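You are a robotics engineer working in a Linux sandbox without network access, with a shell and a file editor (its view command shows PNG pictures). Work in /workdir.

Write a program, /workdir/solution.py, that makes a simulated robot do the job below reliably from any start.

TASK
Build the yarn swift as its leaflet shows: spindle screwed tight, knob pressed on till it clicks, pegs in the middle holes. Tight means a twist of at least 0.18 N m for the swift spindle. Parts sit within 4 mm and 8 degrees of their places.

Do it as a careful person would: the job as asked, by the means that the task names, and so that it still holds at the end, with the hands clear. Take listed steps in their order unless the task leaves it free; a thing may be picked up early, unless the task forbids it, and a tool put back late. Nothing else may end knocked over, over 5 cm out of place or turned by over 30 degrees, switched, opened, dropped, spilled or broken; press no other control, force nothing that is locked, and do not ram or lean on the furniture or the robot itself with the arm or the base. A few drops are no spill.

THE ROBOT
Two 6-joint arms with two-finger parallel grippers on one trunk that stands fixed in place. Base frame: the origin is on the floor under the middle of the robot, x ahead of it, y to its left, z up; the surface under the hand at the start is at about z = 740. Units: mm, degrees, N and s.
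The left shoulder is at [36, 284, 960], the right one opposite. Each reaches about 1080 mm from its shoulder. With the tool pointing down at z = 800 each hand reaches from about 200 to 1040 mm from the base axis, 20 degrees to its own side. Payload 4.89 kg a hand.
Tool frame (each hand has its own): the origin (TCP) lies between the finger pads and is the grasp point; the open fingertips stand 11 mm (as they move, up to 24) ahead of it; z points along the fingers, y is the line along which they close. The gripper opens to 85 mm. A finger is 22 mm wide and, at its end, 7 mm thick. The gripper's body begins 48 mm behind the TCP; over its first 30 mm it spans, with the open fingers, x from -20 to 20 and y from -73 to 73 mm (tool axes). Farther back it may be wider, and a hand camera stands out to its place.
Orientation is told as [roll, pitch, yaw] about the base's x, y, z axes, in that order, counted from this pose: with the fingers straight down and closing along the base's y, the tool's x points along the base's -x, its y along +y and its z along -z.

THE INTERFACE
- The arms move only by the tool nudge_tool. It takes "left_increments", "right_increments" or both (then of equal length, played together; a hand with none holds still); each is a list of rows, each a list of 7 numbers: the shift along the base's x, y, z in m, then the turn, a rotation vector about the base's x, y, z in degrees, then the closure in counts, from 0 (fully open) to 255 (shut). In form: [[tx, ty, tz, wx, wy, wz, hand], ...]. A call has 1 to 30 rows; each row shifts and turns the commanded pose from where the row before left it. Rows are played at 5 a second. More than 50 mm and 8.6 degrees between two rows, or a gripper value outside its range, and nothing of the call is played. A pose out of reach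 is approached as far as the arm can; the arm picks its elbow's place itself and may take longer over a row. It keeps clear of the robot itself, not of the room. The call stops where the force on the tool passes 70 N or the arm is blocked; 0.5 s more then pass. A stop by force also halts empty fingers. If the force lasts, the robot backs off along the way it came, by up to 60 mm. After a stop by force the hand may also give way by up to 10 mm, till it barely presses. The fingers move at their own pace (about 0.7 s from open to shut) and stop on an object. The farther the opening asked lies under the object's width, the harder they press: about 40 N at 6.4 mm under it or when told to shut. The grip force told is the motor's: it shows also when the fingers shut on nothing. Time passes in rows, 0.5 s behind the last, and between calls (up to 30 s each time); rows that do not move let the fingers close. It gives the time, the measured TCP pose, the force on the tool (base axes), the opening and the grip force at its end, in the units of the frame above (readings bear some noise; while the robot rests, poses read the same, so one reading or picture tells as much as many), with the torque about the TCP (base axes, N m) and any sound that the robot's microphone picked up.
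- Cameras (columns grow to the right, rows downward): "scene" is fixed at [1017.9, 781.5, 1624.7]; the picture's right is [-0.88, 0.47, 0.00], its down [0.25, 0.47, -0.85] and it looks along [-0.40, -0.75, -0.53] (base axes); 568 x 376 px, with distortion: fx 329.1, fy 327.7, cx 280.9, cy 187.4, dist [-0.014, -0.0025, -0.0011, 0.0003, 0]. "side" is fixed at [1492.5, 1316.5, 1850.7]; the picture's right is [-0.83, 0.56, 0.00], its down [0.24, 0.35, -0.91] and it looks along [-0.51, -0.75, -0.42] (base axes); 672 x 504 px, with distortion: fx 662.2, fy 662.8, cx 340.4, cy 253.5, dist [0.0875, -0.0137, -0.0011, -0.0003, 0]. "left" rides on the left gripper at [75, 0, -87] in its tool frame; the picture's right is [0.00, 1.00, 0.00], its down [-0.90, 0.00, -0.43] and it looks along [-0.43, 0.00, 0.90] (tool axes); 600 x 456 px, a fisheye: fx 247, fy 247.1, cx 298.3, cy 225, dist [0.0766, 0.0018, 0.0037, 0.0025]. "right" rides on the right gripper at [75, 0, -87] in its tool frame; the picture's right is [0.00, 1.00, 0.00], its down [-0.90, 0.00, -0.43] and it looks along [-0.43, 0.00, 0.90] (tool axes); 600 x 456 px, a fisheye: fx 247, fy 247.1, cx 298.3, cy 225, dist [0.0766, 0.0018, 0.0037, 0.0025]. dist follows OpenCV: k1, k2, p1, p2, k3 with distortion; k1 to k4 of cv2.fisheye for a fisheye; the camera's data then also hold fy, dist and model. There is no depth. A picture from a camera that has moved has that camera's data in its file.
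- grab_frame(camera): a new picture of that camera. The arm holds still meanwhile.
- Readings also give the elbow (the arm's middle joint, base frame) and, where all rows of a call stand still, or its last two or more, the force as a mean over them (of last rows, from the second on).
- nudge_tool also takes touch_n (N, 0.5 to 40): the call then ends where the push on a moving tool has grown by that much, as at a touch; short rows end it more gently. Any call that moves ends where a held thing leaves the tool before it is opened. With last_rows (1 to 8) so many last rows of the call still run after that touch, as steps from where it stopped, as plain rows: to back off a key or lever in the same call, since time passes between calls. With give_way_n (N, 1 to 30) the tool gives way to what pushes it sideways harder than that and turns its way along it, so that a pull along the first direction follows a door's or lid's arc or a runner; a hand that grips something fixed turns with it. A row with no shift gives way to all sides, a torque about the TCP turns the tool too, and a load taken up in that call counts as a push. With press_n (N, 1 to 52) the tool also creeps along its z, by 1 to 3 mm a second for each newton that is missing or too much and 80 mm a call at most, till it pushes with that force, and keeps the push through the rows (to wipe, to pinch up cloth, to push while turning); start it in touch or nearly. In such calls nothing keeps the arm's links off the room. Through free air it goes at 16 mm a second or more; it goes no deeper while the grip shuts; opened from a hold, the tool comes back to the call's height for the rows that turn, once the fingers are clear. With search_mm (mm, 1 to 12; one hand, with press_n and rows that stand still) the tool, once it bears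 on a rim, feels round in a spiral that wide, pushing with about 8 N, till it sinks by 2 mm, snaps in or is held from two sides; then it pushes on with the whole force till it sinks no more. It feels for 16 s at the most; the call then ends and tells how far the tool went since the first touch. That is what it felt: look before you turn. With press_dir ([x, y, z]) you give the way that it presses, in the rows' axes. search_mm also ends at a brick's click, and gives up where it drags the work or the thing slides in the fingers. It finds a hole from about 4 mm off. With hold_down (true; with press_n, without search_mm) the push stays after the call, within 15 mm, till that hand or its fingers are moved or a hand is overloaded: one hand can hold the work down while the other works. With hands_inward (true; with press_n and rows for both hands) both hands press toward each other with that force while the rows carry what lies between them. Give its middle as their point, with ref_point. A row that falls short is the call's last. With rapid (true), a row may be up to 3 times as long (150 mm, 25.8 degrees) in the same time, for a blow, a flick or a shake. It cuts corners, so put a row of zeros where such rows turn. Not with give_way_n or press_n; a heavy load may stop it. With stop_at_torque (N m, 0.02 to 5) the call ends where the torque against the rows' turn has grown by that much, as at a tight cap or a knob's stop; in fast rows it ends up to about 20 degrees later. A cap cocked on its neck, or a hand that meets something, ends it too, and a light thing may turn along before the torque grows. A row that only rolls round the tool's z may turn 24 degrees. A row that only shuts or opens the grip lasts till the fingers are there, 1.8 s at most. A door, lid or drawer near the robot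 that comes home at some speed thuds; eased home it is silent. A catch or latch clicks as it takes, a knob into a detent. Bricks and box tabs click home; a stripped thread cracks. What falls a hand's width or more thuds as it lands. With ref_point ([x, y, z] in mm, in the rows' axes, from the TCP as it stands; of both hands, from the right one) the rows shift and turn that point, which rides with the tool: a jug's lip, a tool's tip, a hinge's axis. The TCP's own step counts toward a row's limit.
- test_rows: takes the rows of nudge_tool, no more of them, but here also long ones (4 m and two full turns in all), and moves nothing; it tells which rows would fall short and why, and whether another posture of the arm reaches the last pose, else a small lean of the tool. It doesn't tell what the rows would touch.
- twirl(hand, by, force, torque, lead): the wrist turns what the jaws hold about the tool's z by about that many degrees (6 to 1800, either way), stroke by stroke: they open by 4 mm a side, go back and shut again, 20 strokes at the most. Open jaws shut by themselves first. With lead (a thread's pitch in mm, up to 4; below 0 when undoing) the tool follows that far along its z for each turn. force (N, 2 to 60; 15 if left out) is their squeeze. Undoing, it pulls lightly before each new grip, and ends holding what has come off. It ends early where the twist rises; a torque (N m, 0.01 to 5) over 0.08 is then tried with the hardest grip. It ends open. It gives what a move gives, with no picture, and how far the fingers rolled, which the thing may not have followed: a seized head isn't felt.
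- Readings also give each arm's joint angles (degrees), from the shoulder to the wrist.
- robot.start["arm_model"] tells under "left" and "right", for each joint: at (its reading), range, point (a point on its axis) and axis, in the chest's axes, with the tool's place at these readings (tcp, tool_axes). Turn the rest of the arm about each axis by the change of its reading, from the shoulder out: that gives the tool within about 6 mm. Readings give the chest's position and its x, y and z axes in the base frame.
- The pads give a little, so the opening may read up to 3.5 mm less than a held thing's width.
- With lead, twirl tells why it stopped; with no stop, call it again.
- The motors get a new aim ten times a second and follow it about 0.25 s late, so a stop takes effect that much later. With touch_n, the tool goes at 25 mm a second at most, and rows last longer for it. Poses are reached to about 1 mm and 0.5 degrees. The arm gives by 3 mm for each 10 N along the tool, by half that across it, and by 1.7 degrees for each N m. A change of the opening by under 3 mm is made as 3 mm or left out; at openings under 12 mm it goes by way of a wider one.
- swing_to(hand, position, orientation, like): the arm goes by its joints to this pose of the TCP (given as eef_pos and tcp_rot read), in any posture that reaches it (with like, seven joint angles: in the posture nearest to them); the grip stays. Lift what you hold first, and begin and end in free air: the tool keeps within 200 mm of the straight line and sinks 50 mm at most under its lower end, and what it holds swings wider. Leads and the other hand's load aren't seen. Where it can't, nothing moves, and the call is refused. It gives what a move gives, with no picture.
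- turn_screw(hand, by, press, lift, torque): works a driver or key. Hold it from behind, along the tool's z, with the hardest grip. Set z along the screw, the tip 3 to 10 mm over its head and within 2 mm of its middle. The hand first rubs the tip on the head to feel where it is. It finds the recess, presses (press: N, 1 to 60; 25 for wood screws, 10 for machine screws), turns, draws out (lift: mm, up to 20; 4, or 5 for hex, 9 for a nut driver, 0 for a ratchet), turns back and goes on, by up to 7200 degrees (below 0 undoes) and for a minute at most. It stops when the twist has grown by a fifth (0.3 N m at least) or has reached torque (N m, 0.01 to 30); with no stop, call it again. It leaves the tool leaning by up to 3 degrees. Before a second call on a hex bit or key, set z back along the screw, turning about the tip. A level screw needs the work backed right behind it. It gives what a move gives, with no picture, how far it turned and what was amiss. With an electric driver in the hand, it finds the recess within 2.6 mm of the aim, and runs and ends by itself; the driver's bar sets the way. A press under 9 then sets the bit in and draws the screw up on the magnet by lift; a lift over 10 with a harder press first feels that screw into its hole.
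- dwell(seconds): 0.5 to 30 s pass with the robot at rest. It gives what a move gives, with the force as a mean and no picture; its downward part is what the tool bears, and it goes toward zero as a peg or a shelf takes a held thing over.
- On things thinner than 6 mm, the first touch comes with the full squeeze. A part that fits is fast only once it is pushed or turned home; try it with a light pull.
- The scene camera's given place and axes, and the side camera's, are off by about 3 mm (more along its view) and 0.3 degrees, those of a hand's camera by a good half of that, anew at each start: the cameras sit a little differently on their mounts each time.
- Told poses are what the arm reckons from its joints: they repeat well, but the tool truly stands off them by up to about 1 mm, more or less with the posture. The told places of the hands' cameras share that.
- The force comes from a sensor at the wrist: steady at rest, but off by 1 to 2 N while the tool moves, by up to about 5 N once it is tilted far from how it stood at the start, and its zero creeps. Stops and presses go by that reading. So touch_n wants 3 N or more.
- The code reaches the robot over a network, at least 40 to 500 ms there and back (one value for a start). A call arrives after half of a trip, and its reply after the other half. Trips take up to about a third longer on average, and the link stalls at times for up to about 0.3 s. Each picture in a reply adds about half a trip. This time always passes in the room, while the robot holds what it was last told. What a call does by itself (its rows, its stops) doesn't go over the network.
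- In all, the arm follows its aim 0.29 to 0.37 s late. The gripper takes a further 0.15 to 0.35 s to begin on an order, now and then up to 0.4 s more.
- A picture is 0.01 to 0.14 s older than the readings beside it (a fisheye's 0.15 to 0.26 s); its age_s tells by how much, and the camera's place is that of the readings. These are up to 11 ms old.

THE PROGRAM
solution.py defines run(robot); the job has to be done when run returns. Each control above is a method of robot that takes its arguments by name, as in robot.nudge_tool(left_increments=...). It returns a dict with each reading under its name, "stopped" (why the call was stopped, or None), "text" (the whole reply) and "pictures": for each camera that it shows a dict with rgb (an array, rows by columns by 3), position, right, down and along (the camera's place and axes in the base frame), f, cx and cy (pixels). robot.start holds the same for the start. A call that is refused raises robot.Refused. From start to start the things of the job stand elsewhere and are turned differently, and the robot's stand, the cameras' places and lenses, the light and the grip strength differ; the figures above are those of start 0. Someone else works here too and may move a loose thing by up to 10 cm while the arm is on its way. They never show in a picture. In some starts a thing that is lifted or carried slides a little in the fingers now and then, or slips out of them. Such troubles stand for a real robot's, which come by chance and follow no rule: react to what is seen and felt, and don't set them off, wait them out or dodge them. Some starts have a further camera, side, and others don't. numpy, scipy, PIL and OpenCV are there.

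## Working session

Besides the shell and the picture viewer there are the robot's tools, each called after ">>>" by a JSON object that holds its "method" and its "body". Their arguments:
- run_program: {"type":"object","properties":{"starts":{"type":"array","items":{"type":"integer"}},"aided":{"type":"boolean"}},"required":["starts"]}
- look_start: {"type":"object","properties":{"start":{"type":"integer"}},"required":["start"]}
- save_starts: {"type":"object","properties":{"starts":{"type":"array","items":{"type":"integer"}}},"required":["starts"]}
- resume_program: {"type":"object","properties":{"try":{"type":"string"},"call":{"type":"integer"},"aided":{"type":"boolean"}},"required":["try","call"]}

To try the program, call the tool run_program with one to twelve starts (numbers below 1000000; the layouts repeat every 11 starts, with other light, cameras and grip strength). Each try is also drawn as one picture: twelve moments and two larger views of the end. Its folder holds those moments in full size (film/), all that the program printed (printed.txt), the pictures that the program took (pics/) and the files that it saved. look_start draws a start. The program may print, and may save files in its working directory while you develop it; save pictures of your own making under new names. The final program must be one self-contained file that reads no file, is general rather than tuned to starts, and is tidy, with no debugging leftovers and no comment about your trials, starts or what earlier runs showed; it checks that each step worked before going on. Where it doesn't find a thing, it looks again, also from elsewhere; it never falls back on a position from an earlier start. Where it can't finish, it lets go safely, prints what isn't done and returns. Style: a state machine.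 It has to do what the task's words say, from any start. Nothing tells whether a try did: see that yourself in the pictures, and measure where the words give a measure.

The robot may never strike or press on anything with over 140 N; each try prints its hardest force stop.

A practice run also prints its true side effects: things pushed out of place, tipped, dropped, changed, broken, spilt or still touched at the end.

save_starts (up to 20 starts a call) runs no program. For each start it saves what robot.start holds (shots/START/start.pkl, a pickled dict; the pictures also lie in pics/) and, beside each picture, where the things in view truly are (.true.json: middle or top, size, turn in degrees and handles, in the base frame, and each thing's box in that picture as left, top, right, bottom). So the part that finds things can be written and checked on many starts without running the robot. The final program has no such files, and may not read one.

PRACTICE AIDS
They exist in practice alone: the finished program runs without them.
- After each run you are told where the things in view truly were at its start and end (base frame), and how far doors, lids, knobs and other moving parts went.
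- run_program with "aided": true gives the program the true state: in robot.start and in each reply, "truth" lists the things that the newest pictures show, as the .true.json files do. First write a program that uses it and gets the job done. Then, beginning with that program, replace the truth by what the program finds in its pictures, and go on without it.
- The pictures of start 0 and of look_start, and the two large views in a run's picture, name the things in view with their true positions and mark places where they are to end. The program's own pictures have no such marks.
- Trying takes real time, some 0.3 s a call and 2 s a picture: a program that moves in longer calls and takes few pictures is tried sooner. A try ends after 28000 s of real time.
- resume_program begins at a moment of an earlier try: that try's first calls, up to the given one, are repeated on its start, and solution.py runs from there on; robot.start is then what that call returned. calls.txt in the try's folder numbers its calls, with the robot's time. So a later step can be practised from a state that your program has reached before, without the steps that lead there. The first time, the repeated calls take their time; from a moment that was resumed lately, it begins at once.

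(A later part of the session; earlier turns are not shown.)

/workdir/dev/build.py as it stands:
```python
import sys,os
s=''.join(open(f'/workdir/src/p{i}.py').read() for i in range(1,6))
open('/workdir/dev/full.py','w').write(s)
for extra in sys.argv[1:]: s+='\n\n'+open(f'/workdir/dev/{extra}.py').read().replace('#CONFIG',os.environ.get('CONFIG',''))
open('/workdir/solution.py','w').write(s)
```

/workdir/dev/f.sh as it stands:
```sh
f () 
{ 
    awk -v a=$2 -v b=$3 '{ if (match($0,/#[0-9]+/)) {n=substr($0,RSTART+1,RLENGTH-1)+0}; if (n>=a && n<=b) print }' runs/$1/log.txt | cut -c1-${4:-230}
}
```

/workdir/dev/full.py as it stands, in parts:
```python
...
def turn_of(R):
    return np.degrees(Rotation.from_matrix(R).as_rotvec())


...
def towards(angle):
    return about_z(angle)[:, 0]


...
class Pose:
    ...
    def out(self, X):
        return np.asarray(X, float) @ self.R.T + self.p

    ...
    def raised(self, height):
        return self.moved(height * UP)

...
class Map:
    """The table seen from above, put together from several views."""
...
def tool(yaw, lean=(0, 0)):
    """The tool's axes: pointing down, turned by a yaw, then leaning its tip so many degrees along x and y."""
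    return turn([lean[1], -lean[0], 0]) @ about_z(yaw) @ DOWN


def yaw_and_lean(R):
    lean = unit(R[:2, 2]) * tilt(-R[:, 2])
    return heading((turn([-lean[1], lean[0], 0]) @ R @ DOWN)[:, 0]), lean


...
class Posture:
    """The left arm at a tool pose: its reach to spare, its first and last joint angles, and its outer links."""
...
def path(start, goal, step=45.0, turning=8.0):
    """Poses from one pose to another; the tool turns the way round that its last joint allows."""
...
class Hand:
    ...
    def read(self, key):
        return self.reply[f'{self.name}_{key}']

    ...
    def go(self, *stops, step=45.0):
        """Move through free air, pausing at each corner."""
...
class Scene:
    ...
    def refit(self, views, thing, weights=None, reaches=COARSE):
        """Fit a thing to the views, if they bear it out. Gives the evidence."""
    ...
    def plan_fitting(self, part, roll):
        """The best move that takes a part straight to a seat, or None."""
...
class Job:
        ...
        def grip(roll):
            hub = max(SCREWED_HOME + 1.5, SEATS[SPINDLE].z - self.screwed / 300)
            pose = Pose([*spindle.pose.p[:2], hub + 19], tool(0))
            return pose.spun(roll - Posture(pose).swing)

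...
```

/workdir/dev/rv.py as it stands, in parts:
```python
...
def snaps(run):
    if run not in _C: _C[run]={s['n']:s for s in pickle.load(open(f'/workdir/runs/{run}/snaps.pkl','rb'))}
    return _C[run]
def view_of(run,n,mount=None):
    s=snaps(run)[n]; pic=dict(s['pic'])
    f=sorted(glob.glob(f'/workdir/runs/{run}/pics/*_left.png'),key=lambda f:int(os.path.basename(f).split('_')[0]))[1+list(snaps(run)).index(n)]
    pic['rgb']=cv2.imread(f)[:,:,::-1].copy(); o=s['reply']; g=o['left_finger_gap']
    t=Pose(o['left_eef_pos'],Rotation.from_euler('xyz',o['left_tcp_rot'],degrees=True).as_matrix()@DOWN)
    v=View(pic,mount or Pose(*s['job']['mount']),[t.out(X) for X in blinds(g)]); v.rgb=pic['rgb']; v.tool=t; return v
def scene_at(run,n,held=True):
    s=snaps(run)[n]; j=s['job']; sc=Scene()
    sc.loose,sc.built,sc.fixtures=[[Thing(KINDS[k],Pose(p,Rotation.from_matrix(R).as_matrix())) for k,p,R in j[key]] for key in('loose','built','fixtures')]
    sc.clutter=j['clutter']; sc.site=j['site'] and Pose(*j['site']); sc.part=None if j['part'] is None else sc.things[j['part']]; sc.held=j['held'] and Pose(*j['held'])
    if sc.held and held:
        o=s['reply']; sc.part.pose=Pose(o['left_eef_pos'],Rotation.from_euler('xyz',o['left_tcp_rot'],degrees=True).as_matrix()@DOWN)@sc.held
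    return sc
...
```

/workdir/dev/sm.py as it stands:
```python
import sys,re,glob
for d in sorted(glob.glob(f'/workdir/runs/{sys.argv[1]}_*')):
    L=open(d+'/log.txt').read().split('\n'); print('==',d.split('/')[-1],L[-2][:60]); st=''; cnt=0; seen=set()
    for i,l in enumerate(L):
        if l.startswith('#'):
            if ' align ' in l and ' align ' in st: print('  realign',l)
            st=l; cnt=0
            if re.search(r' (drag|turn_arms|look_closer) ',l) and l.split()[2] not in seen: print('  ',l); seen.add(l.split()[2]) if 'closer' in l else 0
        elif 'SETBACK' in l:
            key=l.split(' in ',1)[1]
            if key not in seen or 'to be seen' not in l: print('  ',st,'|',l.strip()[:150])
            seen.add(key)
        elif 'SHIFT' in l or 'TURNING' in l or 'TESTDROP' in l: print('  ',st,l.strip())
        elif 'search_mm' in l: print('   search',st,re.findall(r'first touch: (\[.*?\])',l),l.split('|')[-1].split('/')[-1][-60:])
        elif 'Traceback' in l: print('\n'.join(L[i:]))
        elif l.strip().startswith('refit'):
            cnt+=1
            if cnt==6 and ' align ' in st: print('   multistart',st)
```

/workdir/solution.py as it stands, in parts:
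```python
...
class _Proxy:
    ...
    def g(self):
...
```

>>> {"method": "run_program", "body": {"starts": [128,129,130,131,132,133], "aided": true}}

```text
start 128: the program ran to its end; ended at 1855 s after 964 calls; force stops 0; side effects: none; picture: runs/027_start128/film.png
truly, at the start (base frame, mm): lower swift foot middle [766.0, -135.0, 750.0], turned 90.0 degrees; upper swift foot middle [840.0, -141.0, 750.0], turned -88.0 degrees; bearing washer middle [340.0, -241.0, 744.0], turned -149.0 degrees; swift arm middle [898.0, -138.0, 748.0], turned -93.0 degrees; swift arm middle [964.0, -128.0, 748.0], turned -97.0 degrees; swift peg middle [451.0, -103.0, 788.0], turned -174.0 degrees; yarn roller middle [382.0, -133.0, 762.0], turned -172.0 degrees; swift peg middle [455.0, -147.0, 788.0], turned -174.0 degrees; yarn roller middle [610.0, -87.0, 762.0], turned -107.0 degrees; swift peg middle [460.0, -192.0, 788.0], turned -174.0 degrees; yarn roller middle [683.0, -47.0, 762.0], turned -101.0 degrees; swift peg middle [465.0, -237.0, 788.0], turned -174.0 degrees; yarn roller middle [614.0, -173.0, 762.0], turned 95.0 degrees; swift spindle middle [654.0, -221.0, 755.0], turned -130.0 degrees; swift knob middle [510.0, -6.0, 750.0], turned -17.0 degrees; yarn swift leaflet middle [605.0, -442.0, 873.0], turned -178.0 degrees
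truly, at the end (base frame, mm): lower swift foot middle [694.0, -36.0, 750.0], turned 45.0 degrees; upper swift foot middle [694.0, -36.0, 750.0], turned -44.0 degrees; bearing washer middle [694.0, -36.0, 780.0], turned -119.0 degrees; swift arm middle [694.0, -36.0, 792.0], turned -89.0 degrees; swift arm middle [694.0, -36.0, 792.0], turned 2.0 degrees; swift peg middle [605.0, -39.0, 822.0], turned -141.0 degrees; yarn roller middle [382.0, -133.0, 762.0], turned -172.0 degrees; swift peg middle [709.0, 23.0, 748.0], turned 146.0 degrees; yarn roller middle [549.0, -191.0, 762.0], turned -108.0 degrees; swift peg middle [696.0, -127.0, 822.0], turned -157.0 degrees; yarn roller middle [513.0, -96.0, 762.0], turned -98.0 degrees; swift peg middle [692.0, 54.0, 822.0], turned -144.0 degrees; yarn roller middle [621.0, -192.0, 762.0], turned 98.0 degrees; swift spindle middle [694.0, -36.0, 777.0], turned -19.0 degrees; swift knob middle [694.0, -36.0, 812.0], turned -7.0 degrees; peg block middle [461.0, -197.0, 753.0], turned -174.0 degrees
Setback: the hand did not get there: TEST DROP.
Setback: the hand did not get there: TEST DROP.
Setback: the hand did not get there: TEST DROP.
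Setback: the hand did not get there: TEST DROP.
Setback: the hand did not get there: TEST DROP.
Setback: the peg is not to be seen.
Setback: the peg is not to be seen.
Setback: the hand did not get there: TEST DROP.
Setback: the peg is not to be seen.
Setback: there is no way to take the peg.
Setback: there is no way to take the peg.
Setback: there is no way to take the peg.
Not done: the peg is not fitted; the roller is not fitted.

start 129: the simulator could not run this start; take another

start 130: the program ran to its end; ended at 1934 s after 1043 calls; force stops 0; side effects: none; picture: runs/027_start130/film.png
truly, at the start (base frame, mm): lower swift foot middle [620.0, 16.0, 750.0], turned 159.0 degrees; upper swift foot middle [801.0, -16.0, 750.0], turned -103.0 degrees; bearing washer middle [621.0, -110.0, 744.0], turned -176.0 degrees; swift arm middle [893.0, -29.0, 748.0], turned -86.0 degrees; swift arm middle [974.0, 16.0, 748.0], turned -100.0 degrees; swift peg middle [454.0, 51.0, 788.0], turned 175.0 degrees; yarn roller middle [336.0, -210.0, 762.0], turned -177.0 degrees; swift peg middle [451.0, 6.0, 788.0], turned 175.0 degrees; yarn roller middle [367.0, -4.0, 762.0], turned -146.0 degrees; swift peg middle [447.0, -39.0, 788.0], turned 175.0 degrees; yarn roller middle [475.0, 126.0, 762.0], turned 142.0 degrees; swift peg middle [443.0, -84.0, 788.0], turned 175.0 degrees; yarn roller middle [330.0, 69.0, 762.0], turned 1.0 degrees; swift spindle middle [560.0, -170.0, 755.0], turned -15.0 degrees; swift knob middle [550.0, 136.0, 750.0], turned 70.0 degrees; yarn swift leaflet middle [673.0, -352.0, 873.0], turned 178.0 degrees
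truly, at the end (base frame, mm): lower swift foot middle [632.0, -19.0, 750.0], turned 137.0 degrees; upper swift foot middle [632.0, -19.0, 750.0], turned -133.0 degrees; bearing washer middle [632.0, -19.0, 780.0], turned -177.0 degrees; swift arm middle [632.0, -20.0, 792.0], turned -90.0 degrees; swift arm middle [632.0, -20.0, 792.0], turned -179.0 degrees; swift peg middle [543.0, -21.0, 822.0], turned 170.0 degrees; yarn roller middle [722.0, -19.0, 826.0], turned -133.0 degrees; swift peg middle [632.0, -109.0, 822.0], turned 116.0 degrees; yarn roller middle [543.0, -22.0, 826.0], turned -179.0 degrees; swift peg middle [722.0, -19.0, 822.0], turned -167.0 degrees; yarn roller middle [632.0, 70.0, 826.0], turned 138.0 degrees; swift peg middle [633.0, 70.0, 822.0], turned -149.0 degrees; yarn roller middle [632.0, -109.0, 826.0], turned -69.0 degrees; swift spindle middle [632.0, -19.0, 777.0], turned -94.0 degrees; swift knob middle [632.0, -19.0, 812.0], turned 45.0 degrees; peg block middle [448.0, -44.0, 753.0], turned 175.0 degrees
Setback: the upper foot is no longer where it was.
Setback: the hand did not get there: TEST DROP.
Setback: the hand did not get there: stopped in row 1 (left hand): the arm was blocked; the commanded pose is now the measured one.
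Setback: the hand did not get there: stopped in row 9 (left hand): the held thing left the tool; the commanded pose is now the measured one.
Setback: the hand did not get there: TEST DROP.
Setback: the hand did not get there: TEST DROP.
Setback: the peg is not seen in its place.
Setback: the hand did not get there: TEST DROP.
Setback: the roller is not seen in the jaws.
Setback: the roller is not seen in the jaws.
Setback: the swift is not seen where it stood.
The yarn swift is built.

start 131: the program ran to its end; ended at 1198 s after 725 calls; force stops 0; side effects: none; picture: runs/027_start131/film.png
truly, at the start (base frame, mm): lower swift foot middle [728.0, -62.0, 750.0], turned 26.0 degrees; upper swift foot middle [897.0, 12.0, 750.0], turned -91.0 degrees; bearing washer middle [771.0, 64.0, 744.0], turned -19.0 degrees; swift arm middle [949.0, 65.0, 748.0], turned -88.0 degrees; swift arm middle [1006.0, 73.0, 748.0], turned -89.0 degrees; swift peg middle [477.0, 170.0, 788.0], turned -175.0 degrees; yarn roller middle [366.0, -80.0, 762.0], turned 93.0 degrees; swift peg middle [481.0, 126.0, 788.0], turned -175.0 degrees; yarn roller middle [581.0, 49.0, 762.0], turned 45.0 degrees; swift peg middle [485.0, 81.0, 788.0], turned -175.0 degrees; yarn roller middle [367.0, 112.0, 762.0], turned -16.0 degrees; swift peg middle [489.0, 36.0, 788.0], turned -175.0 degrees; yarn roller middle [556.0, -104.0, 762.0], turned 31.0 degrees; swift spindle middle [437.0, -137.0, 755.0], turned -36.0 degrees; swift knob middle [638.0, 186.0, 750.0], turned -95.0 degrees; peg block middle [485.0, 76.0, 753.0], turned -175.0 degrees
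truly, at the end (base frame, mm): lower swift foot middle [713.0, 4.0, 750.0], turned 0.0 degrees; upper swift foot middle [713.0, 4.0, 750.0], turned -90.0 degrees; bearing washer middle [713.0, 4.0, 780.0], turned -20.0 degrees; swift arm middle [713.0, 4.0, 792.0], turned -135.0 degrees; swift arm middle [713.0, 4.0, 792.0], turned -45.0 degrees; swift peg middle [777.0, 68.0, 822.0], turned -159.0 degrees; yarn roller middle [776.0, 68.0, 826.0], turned 140.0 degrees; swift peg middle [649.0, 68.0, 822.0], turned -172.0 degrees; yarn roller middle [648.0, 68.0, 826.0], turned 44.0 degrees; swift peg middle [775.0, -60.0, 822.0], turned -173.0 degrees; yarn roller middle [648.0, -60.0, 826.0], turned 7.0 degrees; swift peg middle [648.0, -59.0, 822.0], turned -174.0 degrees; yarn roller middle [775.0, -60.0, 826.0], turned 45.0 degrees; swift spindle middle [713.0, 4.0, 777.0], turned 24.0 degrees; swift knob middle [713.0, 4.0, 812.0], turned -119.0 degrees; peg block middle [485.0, 76.0, 753.0], turned -175.0 degrees
Setback: the hand did not get there: TEST DROP.
Setback: the hand did not get there: TEST DROP.
Setback: the hand did not get there: TEST DROP.
Setback: the hand did not get there: TEST DROP.
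Setback: the hand did not get there: TEST DROP.
The yarn swift is built.

start 132: the program ran to its end; ended at 803 s after 436 calls; force stops 0; side effects: none; picture: runs/027_start132/film.png
truly, at the start (base frame, mm): lower swift foot middle [703.0, -40.0, 750.0], turned 167.0 degrees; upper swift foot middle [779.0, -171.0, 750.0], turned 23.0 degrees; bearing washer middle [681.0, 42.0, 744.0], turned 103.0 degrees; swift arm middle [948.0, -42.0, 748.0], turned -89.0 degrees; swift arm middle [1050.0, -76.0, 748.0], turned -89.0 degrees; swift peg middle [524.0, -19.0, 788.0], turned -179.0 degrees; yarn roller middle [597.0, -143.0, 762.0], turned -145.0 degrees; swift peg middle [525.0, -64.0, 788.0], turned -179.0 degrees; yarn roller middle [608.0, -209.0, 762.0], turned -23.0 degrees; swift peg middle [525.0, -109.0, 788.0], turned -179.0 degrees; yarn roller middle [354.0, -18.0, 762.0], turned -67.0 degrees; swift peg middle [526.0, -154.0, 788.0], turned -179.0 degrees; yarn roller middle [413.0, -154.0, 762.0], turned -66.0 degrees; swift spindle middle [403.0, -243.0, 755.0], turned -25.0 degrees; swift knob middle [523.0, 67.0, 750.0], turned 121.0 degrees; yarn swift leaflet middle [668.0, -400.0, 873.0], turned -172.0 degrees
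truly, at the end (base frame, mm): lower swift foot middle [703.0, -35.0, 750.0], turned 151.0 degrees; upper swift foot middle [703.0, -35.0, 750.0], turned 61.0 degrees; bearing washer middle [681.0, 42.0, 744.0], turned 103.0 degrees; swift arm middle [948.0, -42.0, 748.0], turned -89.0 degrees; swift arm middle [1050.0, -76.0, 748.0], turned -89.0 degrees; swift peg middle [524.0, -19.0, 788.0], turned -179.0 degrees; yarn roller middle [597.0, -143.0, 762.0], turned -145.0 degrees; swift peg middle [525.0, -64.0, 788.0], turned -179.0 degrees; yarn roller middle [608.0, -209.0, 762.0], turned -23.0 degrees; swift peg middle [525.0, -109.0, 788.0], turned -179.0 degrees; yarn roller middle [354.0, -18.0, 762.0], turned -67.0 degrees; swift peg middle [526.0, -154.0, 788.0], turned -179.0 degrees; yarn roller middle [413.0, -154.0, 762.0], turned -66.0 degrees; swift spindle middle [401.0, -241.0, 755.0], turned -43.0 degrees; swift knob middle [523.0, 67.0, 750.0], turned 121.0 degrees; peg block middle [525.0, -114.0, 753.0], turned -179.0 degrees
Setback: the hand did not get there: TEST DROP.
Setback: the hand did not get there: TEST DROP.
Setback: the hand did not get there: stopped in row 3 (left hand): the held thing left the tool; the commanded pose is now the measured one.
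Setback: the hand did not get there: out of reach.
Setback: the hand did not get there: out of reach.
Setback: the hand did not get there: out of reach.
Setback: the hand did not get there: out of reach.
Setback: the hand did not get there: out of reach.
Setback: the hand did not get there: out of reach.
Setback: the hand did not get there: out of reach.
Setback: the hand did not get there: out of reach.
Setback: the hand did not get there: out of reach.
Setback: the hand did not get there: out of reach.
Setback: the hand did not get there: out of reach.
Setback: the hand did not get there: out of reach.
Not done: the spindle is not fitted; the washer is not fitted; the lower arm is not fitted; the upper arm is not fitted; the knob is not fitted; the peg is not fitted; the roller is not fitted; the spindle is not tight; the knob has not clicked.

start 133: the program ran to its end; ended at 2248 s after 949 calls; force stops 0; side effects: none; picture: runs/027_start133/film.png
truly, at the start (base frame, mm): lower swift foot middle [665.0, 112.0, 750.0], turned 107.0 degrees; upper swift foot middle [830.0, 85.0, 750.0], turned 77.0 degrees; bearing washer middle [753.0, 154.0, 744.0], turned -76.0 degrees; swift arm middle [946.0, 32.0, 748.0], turned -91.0 degrees; swift arm middle [1028.0, 53.0, 748.0], turned -101.0 degrees; swift peg middle [517.0, 101.0, 788.0], turned -176.0 degrees; yarn roller middle [696.0, -80.0, 762.0], turned 60.0 degrees; swift peg middle [520.0, 57.0, 788.0], turned -176.0 degrees; yarn roller middle [621.0, -50.0, 762.0], turned 159.0 degrees; swift peg middle [522.0, 12.0, 788.0], turned -176.0 degrees; yarn roller middle [751.0, -55.0, 762.0], turned -92.0 degrees; swift peg middle [525.0, -33.0, 788.0], turned -176.0 degrees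; yarn roller middle [452.0, 102.0, 762.0], turned -27.0 degrees; swift spindle middle [453.0, -127.0, 755.0], turned 167.0 degrees; swift knob middle [522.0, 164.0, 750.0], turned 140.0 degrees; yarn swift leaflet middle [822.0, -264.0, 873.0], turned 179.0 degrees
truly, at the end (base frame, mm): lower swift foot middle [442.0, -228.0, 750.0], turned 126.0 degrees; upper swift foot middle [442.0, -228.0, 750.0], turned 36.0 degrees; bearing washer middle [442.0, -228.0, 780.0], turned -122.0 degrees; swift arm middle [442.0, -229.0, 792.0], turned -102.0 degrees; swift arm middle [442.0, -229.0, 792.0], turned 168.0 degrees; swift peg middle [523.0, -72.0, 804.0], turned 150.0 degrees; yarn roller middle [696.0, -80.0, 762.0], turned 60.0 degrees; swift peg middle [354.0, -210.0, 822.0], turned 154.0 degrees; yarn roller middle [621.0, -50.0, 762.0], turned 159.0 degrees; swift peg middle [423.0, -317.0, 822.0], turned 160.0 degrees; yarn roller middle [751.0, -55.0, 762.0], turned -92.0 degrees; swift peg middle [461.0, -141.0, 822.0], turned 168.0 degrees; yarn roller middle [452.0, 102.0, 762.0], turned -27.0 degrees; swift spindle middle [442.0, -228.0, 777.0], turned -36.0 degrees; swift knob middle [442.0, -228.0, 812.0], turned 106.0 degrees; peg block middle [524.0, 7.0, 753.0], turned -176.0 degrees
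Setback: the hand did not get there: TEST DROP.
Setback: the hand did not get there: TEST DROP.
Setback: the lower arm is no longer where it was.
Setback: the hand did not get there: TEST DROP.
Setback: the peg is not to be seen.
Setback: the peg is not to be seen.
Setback: the peg is not seen where it lay.
Setback: the peg is not to be seen.
Setback: the peg is not to be seen.
Setback: the peg is not to be seen.
Setback: the peg is not to be seen.
Setback: the peg is not seen where it lay.
Setback: the peg is not to be seen.
Setback: the peg is not to be seen.
Setback: the peg is not to be seen.
Setback: the peg is not to be seen.
Setback: the peg is not seen where it lay.
Not done: the peg is not fitted; the roller is not fitted.
```

```bash
cd /workdir; . dev/f.sh; g(){ f $1 $2 $3 235 | grep -v "  swift " | awk '/refit/{c++; if(c>1) next} !/refit/{c=0} {print}'; }; grep -n "SETBACK" runs/027_start132/log.txt | head -6; g 027_start132 160 240
```

```text
42:   SETBACK #72 in carry: the hand did not get there: TEST DROP
87:   SETBACK #132 in carry: the hand did not get there: TEST DROP
91:   SETBACK #133 in survey: the hand did not get there: stopped in row 3 (left hand): the held thing left the tool; the commanded pose is now the measured one
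105:   SETBACK #158 in pick: the hand did not get there: out of reach
119:   SETBACK #183 in pick: the hand did not get there: out of reach
133:   SETBACK #208 in pick: the hand did not get there: out of reach
#177 t=298.0 choose spindle
#177 t=298.0 examine spindle
      refit spindle [ 406.3 -235.9  753.1] d [-0.4 -0.2 -2.4] w [-0.2  0.2  1.3] shown 1.0 col 0.84 bare 0.01 edges 0.94 votes 138  err [-1.2 -2.  -1.6] ttilt 90
#180 t=315.1 plan spindle
      FIT [ 406.3 -236.   753.1] -> [702.3 -36.2 774. ] width 29 spare 16 lean 53 roll -54
#180 t=315.1 pick spindle
   SETBACK #183 in pick: the hand did not get there: out of reach
#183 t=322.7 recover spindle
#183 t=322.7 survey spindle
      refit spindle [703.  -36.6 774. ] d [0. 0. 0.] w [0. 0. 0.] shown 3.7 col 0.01 bare 0.00 edges 0.14 votes -352 BAD err [302.  204.4  28.6] ttilt 90
      detect: missing [] clutter 524 [('leaflet', [655.0, -308.0, 740.0], 28), ('peg block', [525.0, -116.0, 754.0], 0), ('lower arm', [948.0, -44.0, 749.0], 0), ('upper arm', [1050.0, -78.0, 749.0], 180), ('peg', [524.0, -21.0, 767.0]
#202 t=347.8 choose spindle
#202 t=347.8 examine spindle
      refit spindle [ 406.4 -235.2  753.1] d [-0.4  0.8 -2.2] w [ 1.1 -1.1  0.1] shown 1.0 col 0.85 bare 0.01 edges 0.89 votes 129  err [-1.1 -1.2 -1.9] ttilt 90
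#205 t=363.2 plan spindle
      FIT [ 406.5 -235.2  753. ] -> [703.  -36.6 774. ] width 29 spare 16 lean 45 roll 120
#205 t=363.2 pick spindle
   SETBACK #208 in pick: the hand did not get there: out of reach
#208 t=369.6 recover spindle
#208 t=369.6 survey spindle
      refit spindle [702.3 -36.6 774. ] d [0. 0. 0.] w [0. 0. 0.] shown 2.9 col 0.03 bare 0.06 edges 0.16 votes -275 BAD err [301.3 204.4  28.6] ttilt 90
      detect: missing [] clutter 602 [('leaflet', [655.0, -309.0, 741.0], 28), ('peg block', [524.0, -116.0, 754.0], 0), ('lower arm', [947.0, -43.0, 749.0], 0), ('upper arm', [1049.0, -78.0, 749.0], 180), ('peg', [523.0, -20.0, 766.0]
#227 t=391.4 choose spindle
#227 t=391.4 examine spindle
      refit spindle [ 406.8 -235.4  753. ] d [ 0.4  0.7 -2.6] w [ 2.1 -2.   0.5] shown 1.0 col 0.78 bare 0.02 edges 0.90 votes 128  err [-0.7 -1.5 -2. ] ttilt 90
#230 t=407.8 plan spindle
      FIT [ 406.8 -235.4  752.8] -> [702.3 -36.6 774. ] width 29 spare 16 lean 55 roll -52
#230 t=407.8 pick spindle
   SETBACK #233 in pick: the hand did not get there: out of reach
#233 t=416.9 recover spindle
#233 t=416.9 survey spindle
      refit spindle [702.3 -36.4 774. ] d [0. 0. 0.] w [0. 0. 0.] shown 5.6 col 0.03 bare 0.03 edges 0.19 votes -479 BAD err [301.3 204.6  28.6] ttilt 90
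      detect: missing [] clutter 568 [('leaflet', [654.0, -309.0, 740.0], 28), ('peg block', [524.0, -116.0, 754.0], 0), ('lower arm', [947.0, -43.0, 748.0], 0), ('upper arm', [1049.0, -77.0, 748.0], 180), ('peg', [525.0, -110.0, 767.0
```

```bash
cd /workdir && python3 dev/sm.py 027 | grep -v multistart | cut -c1-200
```

```text
== 027_start128 END 1855.4 964
   #34 t=77.2 plan roller SHIFT [681.8 -47.6 762.5] -> [ 548.  -120.   762.5] width 30 spare 16 lean 0 roll -3
   #60 t=118.5 plan roller SHIFT [608.9 -86.7 762.5] -> [ 548.  -192.   762.5] width 30 spare 16 lean 0 roll 17
   #139 t=242.1 plan spindle SHIFT [ 658.5 -227.   753.2] -> [ 680.  -180.   754.4] width 29 spare 16 lean 0 roll -3
   #177 t=303.9 carry spindle TESTDROP #179 spindle row 25/30 at [694.4 -47.5 799.4]
   #177 t=303.9 carry spindle | SETBACK #179 in carry: the hand did not get there: TEST DROP
   #201 t=353.2 plan spindle SHIFT [ 593.4 -300.8  753. ] -> [ 560.  -288.   754.4] width 29 spare 16 lean 0 roll 15
   #364 t=661.6 carry lower arm TESTDROP #366 lower arm row 20/30 at [751.6 -66.1 818.9]
   #364 t=661.6 carry lower arm | SETBACK #366 in carry: the hand did not get there: TEST DROP
   #411 t=744.0 drag upper arm
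   #453 t=817.1 carry upper arm TESTDROP #455 upper arm row 5/30 at [943.  -96.1 793.5]
   #453 t=817.1 carry upper arm | SETBACK #455 in carry: the hand did not get there: TEST DROP
   #523 t=949.9 carry knob TESTDROP #525 knob row 17/26 at [637.5 -28.3 840.1]
   #523 t=949.9 carry knob | SETBACK #525 in carry: the hand did not get there: TEST DROP
   #632 t=1111.1 carry peg TESTDROP #634 peg row 7/27 at [ 522.6 -141.3  811.1]
   #632 t=1111.1 carry peg | SETBACK #634 in carry: the hand did not get there: TEST DROP
   #653 t=1138.2 look_closer peg
   #719 t=1307.1 choose peg | SETBACK #719 in choose: the peg is not to be seen
   #774 t=1460.7 plan roller SHIFT [ 548.1 -119.8  762.5] -> [512.  -96.  762.5] width 30 spare 16 lean 0 roll 97
   #804 t=1503.8 plan roller SHIFT [ 612.6 -172.7  762.5] -> [ 620.  -192.   762.5] width 30 spare 16 lean 0 roll 67
   #830 t=1538.6 plan peg SHIFT [ 535.8 -141.9  749.4] -> [488.  -36.  748.7] width 75 spare 16 lean 0 roll -50
   #867 t=1598.9 carry peg TESTDROP #869 peg row 25/30 at [598.2 -59.4 885.5]
   #867 t=1598.9 carry peg | SETBACK #869 in carry: the hand did not get there: TEST DROP
   #915 t=1733.8 plan peg | SETBACK #915 in plan: there is no way to take the peg
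   #936 t=1770.8 plan peg | SETBACK #936 in plan: there is no way to take the peg
   #963 t=1847.5 plan peg | SETBACK #963 in plan: there is no way to take the peg
== 027_start130 END 1933.4 1043
   #61 t=121.6 pick upper foot | SETBACK #65 in pick: the upper foot is no longer where it was
   #112 t=218.4 plan spindle SHIFT [ 563.9 -161.9  754.9] -> [ 560.  -168.   754.4] width 29 spare 16 lean 0 roll 113
   #155 t=283.7 carry spindle TESTDROP #157 spindle row 3/30 at [ 568.1 -146.   769.2]
   #155 t=283.7 carry spindle | SETBACK #157 in carry: the hand did not get there: TEST DROP
   #180 t=336.4 pick spindle | SETBACK #188 in pick: the hand did not get there: stopped in row 1 (left hand): the arm was blocked; the commanded pose is now the measured one
   #338 t=652.2 carry lower arm | SETBACK #339 in carry: the hand did not get there: stopped in row 9 (left hand): the held thing left the tool; the commanded pose is now the measured 
   #377 t=725.8 carry lower arm TESTDROP #379 lower arm row 16/30 at [687.6 -20.4 793.6]
   #377 t=725.8 carry lower arm | SETBACK #379 in carry: the hand did not get there: TEST DROP
   #427 t=813.9 drag upper arm
   #470 t=896.8 carry upper arm TESTDROP #472 upper arm row 9/30 at [903.2  14.3 818.5]
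   #470 t=896.8 carry upper arm | SETBACK #472 in carry: the hand did not get there: TEST DROP
  realign #511 t=982.0 align upper arm
   #581 t=1094.7 release peg | SETBACK #585 in release: the peg is not seen in its place
   #731 t=1341.0 carry roller TESTDROP #733 roller row 7/30 at [401.6  -4.9 808.1]
   #731 t=1341.0 carry roller | SETBACK #733 in carry: the hand did not get there: TEST DROP
   #755 t=1384.6 plan roller SHIFT [381.   36.2 754.6] -> [380.   24.  754.5] width 30 spare 16 lean 0 roll -46
   search #863 t=1570.5 lower roller ['[0.1, -1.0, -23.5]']  stops so far: 1
  realign #875 t=1605.5 align roller
   search #877 t=1606.6 lower roller ['[0.9, -3.1, -47.7]']  stops so far: 1
   #877 t=1606.6 lower roller | SETBACK #886 in lower: the roller is not seen in the jaws
   #888 t=1643.8 align roller | SETBACK #890 in align: the roller is not seen in the jaws
   #942 t=1741.8 align roller | SETBACK #944 in align: the swift is not seen where it stood
   #961 t=1775.3 plan roller SHIFT [ 311.9 -165.7  755.4] -> [ 308.  -168.   754.5] width 30 spare 16 lean 0 roll -1
   #1009 t=1862.1 inspect roller TURNING 7.7 width 29.6 at [543.7 -10.4 855.4]
   #1019 t=1881.0 turn_arms roller
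== 027_start131 END 1197.7 725
   #72 t=123.4 carry upper foot TESTDROP #74 upper foot row 3/23 at [880.5  12.4 770.6]
   #72 t=123.4 carry upper foot | SETBACK #74 in carry: the hand did not get there: TEST DROP
   #261 t=477.9 drag upper arm
   #330 t=595.0 carry knob TESTDROP #332 knob row 11/30 at [667.6 122.  795. ]
   #330 t=595.0 carry knob | SETBACK #332 in carry: the hand did not get there: TEST DROP
   #457 t=778.1 carry peg TESTDROP #459 peg row 12/23 at [583.   92.5 836.2]
   #457 t=778.1 carry peg | SETBACK #459 in carry: the hand did not get there: TEST DROP
   #521 t=870.5 carry peg TESTDROP #523 peg row 13/30 at [594.9 131.1 836.3]
   #521 t=870.5 carry peg | SETBACK #523 in carry: the hand did not get there: TEST DROP
   #669 t=1103.6 carry roller TESTDROP #671 roller row 21/30 at [581.2 -15.9 807.2]
   #669 t=1103.6 carry roller | SETBACK #671 in carry: the hand did not get there: TEST DROP
== 027_start132 END 802.8 436
   #70 t=122.6 carry upper foot TESTDROP #72 upper foot row 5/15 at [ 753.3 -122.2  795.2]
   #70 t=122.6 carry upper foot | SETBACK #72 in carry: the hand did not get there: TEST DROP
   #130 t=220.2 carry spindle TESTDROP #132 spindle row 3/30 at [ 413.7 -219.5  776. ]
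   #130 t=220.2 carry spindle | SETBACK #132 in carry: the hand did not get there: TEST DROP
   #132 t=224.7 survey spindle | SETBACK #133 in survey: the hand did not get there: stopped in row 3 (left hand): the held thing left the tool; the commanded pose is now the measured
   #155 t=267.8 pick spindle | SETBACK #158 in pick: the hand did not get there: out of reach
   #180 t=315.1 pick spindle | SETBACK #183 in pick: the hand did not get there: out of reach
   #205 t=363.2 pick spindle | SETBACK #208 in pick: the hand did not get there: out of reach
   #230 t=407.8 pick spindle | SETBACK #233 in pick: the hand did not get there: out of reach
   #255 t=455.6 pick spindle | SETBACK #258 in pick: the hand did not get there: out of reach
   #280 t=500.7 pick spindle | SETBACK #284 in pick: the hand did not get there: out of reach
   #306 t=550.7 pick spindle | SETBACK #309 in pick: the hand did not get there: out of reach
   #331 t=598.3 pick spindle | SETBACK #334 in pick: the hand did not get there: out of reach
   #356 t=647.4 pick spindle | SETBACK #359 in pick: the hand did not get there: out of reach
   #381 t=692.1 pick spindle | SETBACK #384 in pick: the hand did not get there: out of reach
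   #406 t=739.5 pick spindle | SETBACK #409 in pick: the hand did not get there: out of reach
   #431 t=786.6 pick spindle | SETBACK #435 in pick: the hand did not get there: out of reach
== 027_start133 END 2247.4 949
   #46 t=98.3 carry lower foot TESTDROP #48 lower foot row 14/30 at [608.9  22.2 819.9]
   #46 t=98.3 carry lower foot | SETBACK #48 in carry: the hand did not get there: TEST DROP
   #109 t=211.9 carry upper foot TESTDROP #111 upper foot row 5/30 at [806.7  67.3 820.3]
   #109 t=211.9 carry upper foot | SETBACK #111 in carry: the hand did not get there: TEST DROP
   #158 t=306.7 plan spindle SHIFT [ 451.4 -136.   755.3] -> [ 440.  -108.   754.4] width 29 spare 16 lean 0 roll 121
   #301 t=596.0 pick lower arm | SETBACK #305 in pick: the lower arm is no longer where it was
   search #345 t=691.9 lower lower arm ['[0.5, 1.1, -18.0]'] ain, or is held from two sides; the commanded pose is now th
   #359 t=716.1 drag upper arm
   #390 t=777.8 plan upper arm SHIFT [1021.6   73.7  748.7] -> [836.  48. 748.] width 28 spare 16 lean 42 roll 109
   #588 t=1113.7 carry peg TESTDROP #590 peg row 15/30 at [ 525.8 -104.8  810.7]
   #588 t=1113.7 carry peg | SETBACK #590 in carry: the hand did not get there: TEST DROP
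   #609 t=1146.9 look_closer peg
   #615 t=1180.2 choose peg | SETBACK #615 in choose: the peg is not to be seen
   #663 t=1333.4 examine peg | SETBACK #666 in examine: the peg is not seen where it lay
   #804 t=1778.2 examine peg | SETBACK #807 in examine: the peg is not seen where it lay
   #945 t=2232.8 examine peg | SETBACK #948 in examine: the peg is not seen where it lay
```

```bash
cd /workdir && sed -n '153,160p' runs/027_start132/calls.txt | cut -c1-200; ls runs/027_start132 runs/027_start132/film | head -30; cat > /tmp/t13.py <<'EOF'
exec(open('/workdir/dev/rv.py').read())
run='027_start132'; S=snaps(run)
for n in [n for n in S if 150<n<240 and S[n]['state']=='examine']:
    sc=scene_at(run,n); sc.inland=np.full(Map.SIZE,200.); part=sc.part; sc.refit([view_of(run,n)],part)
    m=sc.plan_fitting(part,0); g=m.grip.pose
    for p in (g.raised(35),g):
        q=Posture(p); print(n,p.p,yaw_and_lean(p.R),'spare',round(q.spare),'roll',round(q.roll),'swing',round(q.swing),[ (a.round().tolist(),b.round().tolist()) for a,b,r in q.links])
print([ (n,S[n]['reply']['left_eef_pos']) for n in S if 150<n<170])
EOF
OMP_NUM_THREADS=1 python3 /tmp/t13.py
```

```text
153 266.8 s nudge_tool
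154 267.8 s nudge_tool
155 267.8 s grab_frame
156 270.0 s nudge_tool
157 274.0 s nudge_tool
158 275.0 s nudge_tool
159 280.0 s nudge_tool
160 281.8 s nudge_tool
runs/027_start132:
calls.txt
film
film.png
log.txt
pics
printed.txt
snaps.pkl
solution.py

runs/027_start132/film:
00_0s.png
01_42s.png
02_80s.png
03_103s.png
04_134s.png
05_189s.png
06_250s.png
07_314s.png
08_407s.png
09_510s.png
10_646s.png
11_803s.png
155 [ 397.  -245.9  799.6] (-132.55967648108756, array([37. , 40.3])) spare 77 roll -52 swing 67 [([309.0, -342.0, 892.0], [255.0, -400.0, 948.0]), ([263.0, -391.0, 940.0], [224.0, -300.0, 997.0]), ([229.0, -312.0, 990.0], [358.0, -256.0, 990.0]), ([346.0, -262.0, 990.0], [211.0, 70.0, 1149.0])]
155 [ 397.  -245.9  764.6] (-132.55967648108756, array([37. , 40.3])) spare 78 roll -52 swing 67 [([309.0, -342.0, 857.0], [255.0, -400.0, 913.0]), ([263.0, -391.0, 905.0], [224.0, -300.0, 962.0]), ([229.0, -312.0, 955.0], [358.0, -256.0, 955.0]), ([346.0, -262.0, 955.0], [214.0, 63.0, 1131.0])]
180 [ 396.7 -246.4  800. ] (-132.7710411256457, array([35.9, 38.9])) spare 82 roll -54 swing 66 [([310.0, -340.0, 896.0], [257.0, -397.0, 955.0]), ([266.0, -388.0, 946.0], [225.0, -295.0, 1000.0]), ([230.0, -307.0, 993.0], [359.0, -251.0, 993.0]), ([347.0, -257.0, 993.0], [211.0, 74.0, 1155.0])]
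180 [ 396.7 -246.4  765. ] (-132.7710411256457, array([35.9, 38.9])) spare 82 roll -54 swing 66 [([310.0, -340.0, 861.0], [257.0, -397.0, 920.0]), ([266.0, -388.0, 911.0], [225.0, -295.0, 965.0]), ([230.0, -307.0, 958.0], [359.0, -251.0, 958.0]), ([347.0, -257.0, 958.0], [214.0, 66.0, 1137.0])]
205 [ 396.5 -245.9  799.6] (-132.95582227152394, array([37.3, 40.1])) spare 79 roll -53 swing 67 [([307.0, -342.0, 892.0], [253.0, -399.0, 948.0]), ([262.0, -391.0, 939.0], [222.0, -299.0, 996.0]), ([228.0, -311.0, 989.0], [356.0, -256.0, 989.0]), ([344.0, -261.0, 989.0], [210.0, 71.0, 1150.0])]
205 [ 396.5 -245.9  764.6] (-132.95582227152394, array([37.3, 40.1])) spare 79 roll -53 swing 67 [([307.0, -342.0, 857.0], [253.0, -399.0, 913.0]), ([262.0, -391.0, 904.0], [222.0, -299.0, 961.0]), ([228.0, -311.0, 954.0], [356.0, -256.0, 954.0]), ([344.0, -261.0, 954.0], [213.0, 63.0, 1132.0])]
230 [ 397.  -246.1  799.7] (-132.52949273152632, array([36.9, 40.2])) spare 77 roll -52 swing 67 [([309.0, -342.0, 892.0], [255.0, -400.0, 949.0]), ([264.0, -391.0, 940.0], [224.0, -300.0, 997.0]), ([229.0, -312.0, 990.0], [358.0, -256.0, 990.0]), ([346.0, -261.0, 990.0], [211.0, 70.0, 1149.0])]
230 [ 397.  -246.1  764.7] (-132.52949273152632, array([36.9, 40.2])) spare 78 roll -52 swing 67 [([309.0, -342.0, 857.0], [255.0, -400.0, 914.0]), ([264.0, -391.0, 905.0], [224.0, -300.0, 962.0]), ([229.0, -312.0, 955.0], [358.0, -256.0, 955.0]), ([346.0, -261.0, 955.0], [214.0, 63.0, 1131.0])]
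[(152, [700.5, 130.5, 1060.4]), (155, [427.1, -236.5, 882.6]), (162, [438.8, 130.6, 1059.9]), (165, [438.9, -129.1, 1059.3]), (168, [678.9, -99.1, 1059.5])]
```

```bash
cd /workdir && cat > dev/probe.py <<'EOF'
import pickle
def run(robot):
    hand = Hand(robot, 'left')
    print({k: v for k, v in robot.start.items() if k.startswith('right')})
    goal = Pose((397, -246, 799.6), tool(-132.6, (37, 40.3)))
    poses = path(hand.aim, goal, 200, 30)
    rows = [[*map(float, np.r_[(b.p - a.p) / 1000, turn_of(b.R @ a.R.T)]), 0] for a, b in zip([hand.aim] + poses, poses)]
    r = robot.test_rows(left_increments=rows)
    print({k: v for k, v in r.items() if k != 'pictures'})
    goal = Pose((497, -146, 799.6), tool(-132.6, (37, 40.3)))
    poses = path(hand.aim, goal, 200, 30)
    rows = [[*map(float, np.r_[(b.p - a.p) / 1000, turn_of(b.R @ a.R.T)]), 0] for a, b in zip([hand.aim] + poses, poses)]
    r = robot.test_rows(left_increments=rows)
    print({k: v for k, v in r.items() if k != 'pictures'})
EOF
python3 dev/build.py probe
```

```text
(no output)
```

>>> {"method": "resume_program", "body": {"try": "027_start132", "call": 154}}

```text
start 132: the program ran to its end; ended at 268 s after 2 calls; force stops 0; side effects: none; picture: runs/028_start132/film.png
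truly, at the start (base frame, mm): lower swift foot middle [703.0, -40.0, 750.0], turned 167.0 degrees; upper swift foot middle [779.0, -171.0, 750.0], turned 23.0 degrees; bearing washer middle [681.0, 42.0, 744.0], turned 103.0 degrees; swift arm middle [948.0, -42.0, 748.0], turned -89.0 degrees; swift arm middle [1050.0, -76.0, 748.0], turned -89.0 degrees; swift peg middle [524.0, -19.0, 788.0], turned -179.0 degrees; yarn roller middle [597.0, -143.0, 762.0], turned -145.0 degrees; swift peg middle [525.0, -64.0, 788.0], turned -179.0 degrees; yarn roller middle [608.0, -209.0, 762.0], turned -23.0 degrees; swift peg middle [525.0, -109.0, 788.0], turned -179.0 degrees; yarn roller middle [354.0, -18.0, 762.0], turned -67.0 degrees; swift peg middle [526.0, -154.0, 788.0], turned -179.0 degrees; yarn roller middle [413.0, -154.0, 762.0], turned -66.0 degrees; swift spindle middle [403.0, -243.0, 755.0], turned -25.0 degrees; swift knob middle [523.0, 67.0, 750.0], turned 121.0 degrees; yarn swift leaflet middle [668.0, -400.0, 873.0], turned -172.0 degrees
truly, at the end (base frame, mm): lower swift foot middle [703.0, -35.0, 750.0], turned 151.0 degrees; upper swift foot middle [703.0, -35.0, 750.0], turned 61.0 degrees; bearing washer middle [681.0, 42.0, 744.0], turned 103.0 degrees; swift arm middle [948.0, -42.0, 748.0], turned -89.0 degrees; swift arm middle [1050.0, -76.0, 748.0], turned -89.0 degrees; swift peg middle [524.0, -19.0, 788.0], turned -179.0 degrees; yarn roller middle [597.0, -143.0, 762.0], turned -145.0 degrees; swift peg middle [525.0, -64.0, 788.0], turned -179.0 degrees; yarn roller middle [608.0, -209.0, 762.0], turned -23.0 degrees; swift peg middle [525.0, -109.0, 788.0], turned -179.0 degrees; yarn roller middle [354.0, -18.0,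 762.0], turned -67.0 degrees; swift peg middle [526.0, -154.0, 788.0], turned -179.0 degrees; yarn roller middle [413.0, -154.0, 762.0], turned -66.0 degrees; swift spindle middle [401.0, -241.0, 755.0], turned -43.0 degrees; swift knob middle [523.0, 67.0, 750.0], turned 121.0 degrees; peg block middle [525.0, -114.0, 753.0], turned -179.0 degrees
{'right_eef_pos': [449.5, -620.1, 1199.9], 'right_tcp_rot': [0.0, 0.0, 0.0], 'right_force': [0.2, -0.1, -0.1], 'right_mean force': [0.27, -0.1, -0.03], 'right_moment': [0.03, 0.02, 0.01], 'right_finger_gap': 85.0, 'right_gripper_force': 0.1, 'right_joint angles': [-45.0, -9.5, 0.0, 90.3, 80.8, 90.0, -45.0], 'right_elbow': [15.0, -364.9, 1379.1]}
{'stopped': None, 'text': 'left hand would fall short: row 6, 7 (row 6: the arm would meet the other arm; short by 14.0 mm and 23.0 degrees; no clear posture reaches the last pose from here; it does with the tool turned by [-22.0, 20.0, 0.0] degrees about the base axes)', 'left hand would fall short': 'row 6, 7 (row 6: the arm would meet the other arm; short by 14.0 mm and 23.0 degrees; no clear posture reaches the last pose from here; it does with the tool turned by [-22.0, 20.0, 0.0] degrees about the base axes)'}
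{'stopped': None, 'text': 'every row is in reach', 'every row is in reach': ''}
```

```bash
cd /workdir && cat > dev/probe.py <<'EOF'
import pickle
def run(robot):
    hand = Hand(robot, 'left'); rng = np.random.default_rng(1); out = []
    hand.go(Pose((560, 60, 950), tool(0)))
    while len(out) < 1600:
        x = rng.uniform(270, 560) if rng.random() < .75 else rng.uniform(560, 1000)
        goal = Pose((x, rng.uniform(-420, 330), rng.choice([762, 800, 850, 930])), tool(rng.uniform(-180, 180), rng.uniform(0, 1) ** .6 * 64 * towards(rng.uniform(0, 360))[:2]))
        if Posture(goal).spare < 4: continue
        poses = path(hand.aim, goal, 60, 14)
        if len(poses) > 30 or any(Posture(p).spare < 4 for p in poses): continue
        rows = [[*map(float, np.r_[(b.p - a.p) / 1000, turn_of(b.R @ a.R.T)]), 0] for a, b in zip([hand.aim] + poses, poses)]
        out.append(([(p.p, p.R) for p in poses], robot.test_rows(left_increments=rows)['text']))
    pickle.dump(out, open('probe.pkl', 'wb'))
    print(sum('short' in t for _, t in out))
EOF
python3 dev/build.py probe
```

```text
(no output)
```

>>> {"method": "resume_program", "body": {"try": "027_start132", "call": 154}}

```text
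start 132: the program ran to its end; ended at 376 s after 1601 calls; force stops 0; side effects: none; picture: runs/029_start132/film.png
truly, at the start (base frame, mm): lower swift foot middle [703.0, -40.0, 750.0], turned 167.0 degrees; upper swift foot middle [779.0, -171.0, 750.0], turned 23.0 degrees; bearing washer middle [681.0, 42.0, 744.0], turned 103.0 degrees; swift arm middle [948.0, -42.0, 748.0], turned -89.0 degrees; swift arm middle [1050.0, -76.0, 748.0], turned -89.0 degrees; swift peg middle [524.0, -19.0, 788.0], turned -179.0 degrees; yarn roller middle [597.0, -143.0, 762.0], turned -145.0 degrees; swift peg middle [525.0, -64.0, 788.0], turned -179.0 degrees; yarn roller middle [608.0, -209.0, 762.0], turned -23.0 degrees; swift peg middle [525.0, -109.0, 788.0], turned -179.0 degrees; yarn roller middle [354.0, -18.0, 762.0], turned -67.0 degrees; swift peg middle [526.0, -154.0, 788.0], turned -179.0 degrees; yarn roller middle [413.0, -154.0, 762.0], turned -66.0 degrees; swift spindle middle [403.0, -243.0, 755.0], turned -25.0 degrees; swift knob middle [523.0, 67.0, 750.0], turned 121.0 degrees; yarn swift leaflet middle [668.0, -400.0, 873.0], turned -172.0 degrees
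truly, at the end (base frame, mm): lower swift foot middle [703.0, -35.0, 750.0], turned 151.0 degrees; upper swift foot middle [703.0, -35.0, 750.0], turned 61.0 degrees; bearing washer middle [681.0, 42.0, 744.0], turned 103.0 degrees; swift arm middle [948.0, -42.0, 748.0], turned -89.0 degrees; swift arm middle [1050.0, -76.0, 748.0], turned -89.0 degrees; swift peg middle [524.0, -19.0, 788.0], turned -179.0 degrees; yarn roller middle [597.0, -143.0, 762.0], turned -145.0 degrees; swift peg middle [525.0, -64.0, 788.0], turned -179.0 degrees; yarn roller middle [608.0, -209.0, 762.0], turned -23.0 degrees; swift peg middle [525.0, -109.0, 788.0], turned -179.0 degrees; yarn roller middle [354.0, -18.0, 762.0], turned -67.0 degrees; swift peg middle [526.0, -154.0, 788.0], turned -179.0 degrees; yarn roller middle [413.0, -154.0, 762.0], turned -66.0 degrees; swift spindle middle [401.0, -241.0, 755.0], turned -43.0 degrees; swift knob middle [523.0, 67.0, 750.0], turned 121.0 degrees; peg block middle [525.0, -114.0, 753.0], turned -179.0 degrees
65
```

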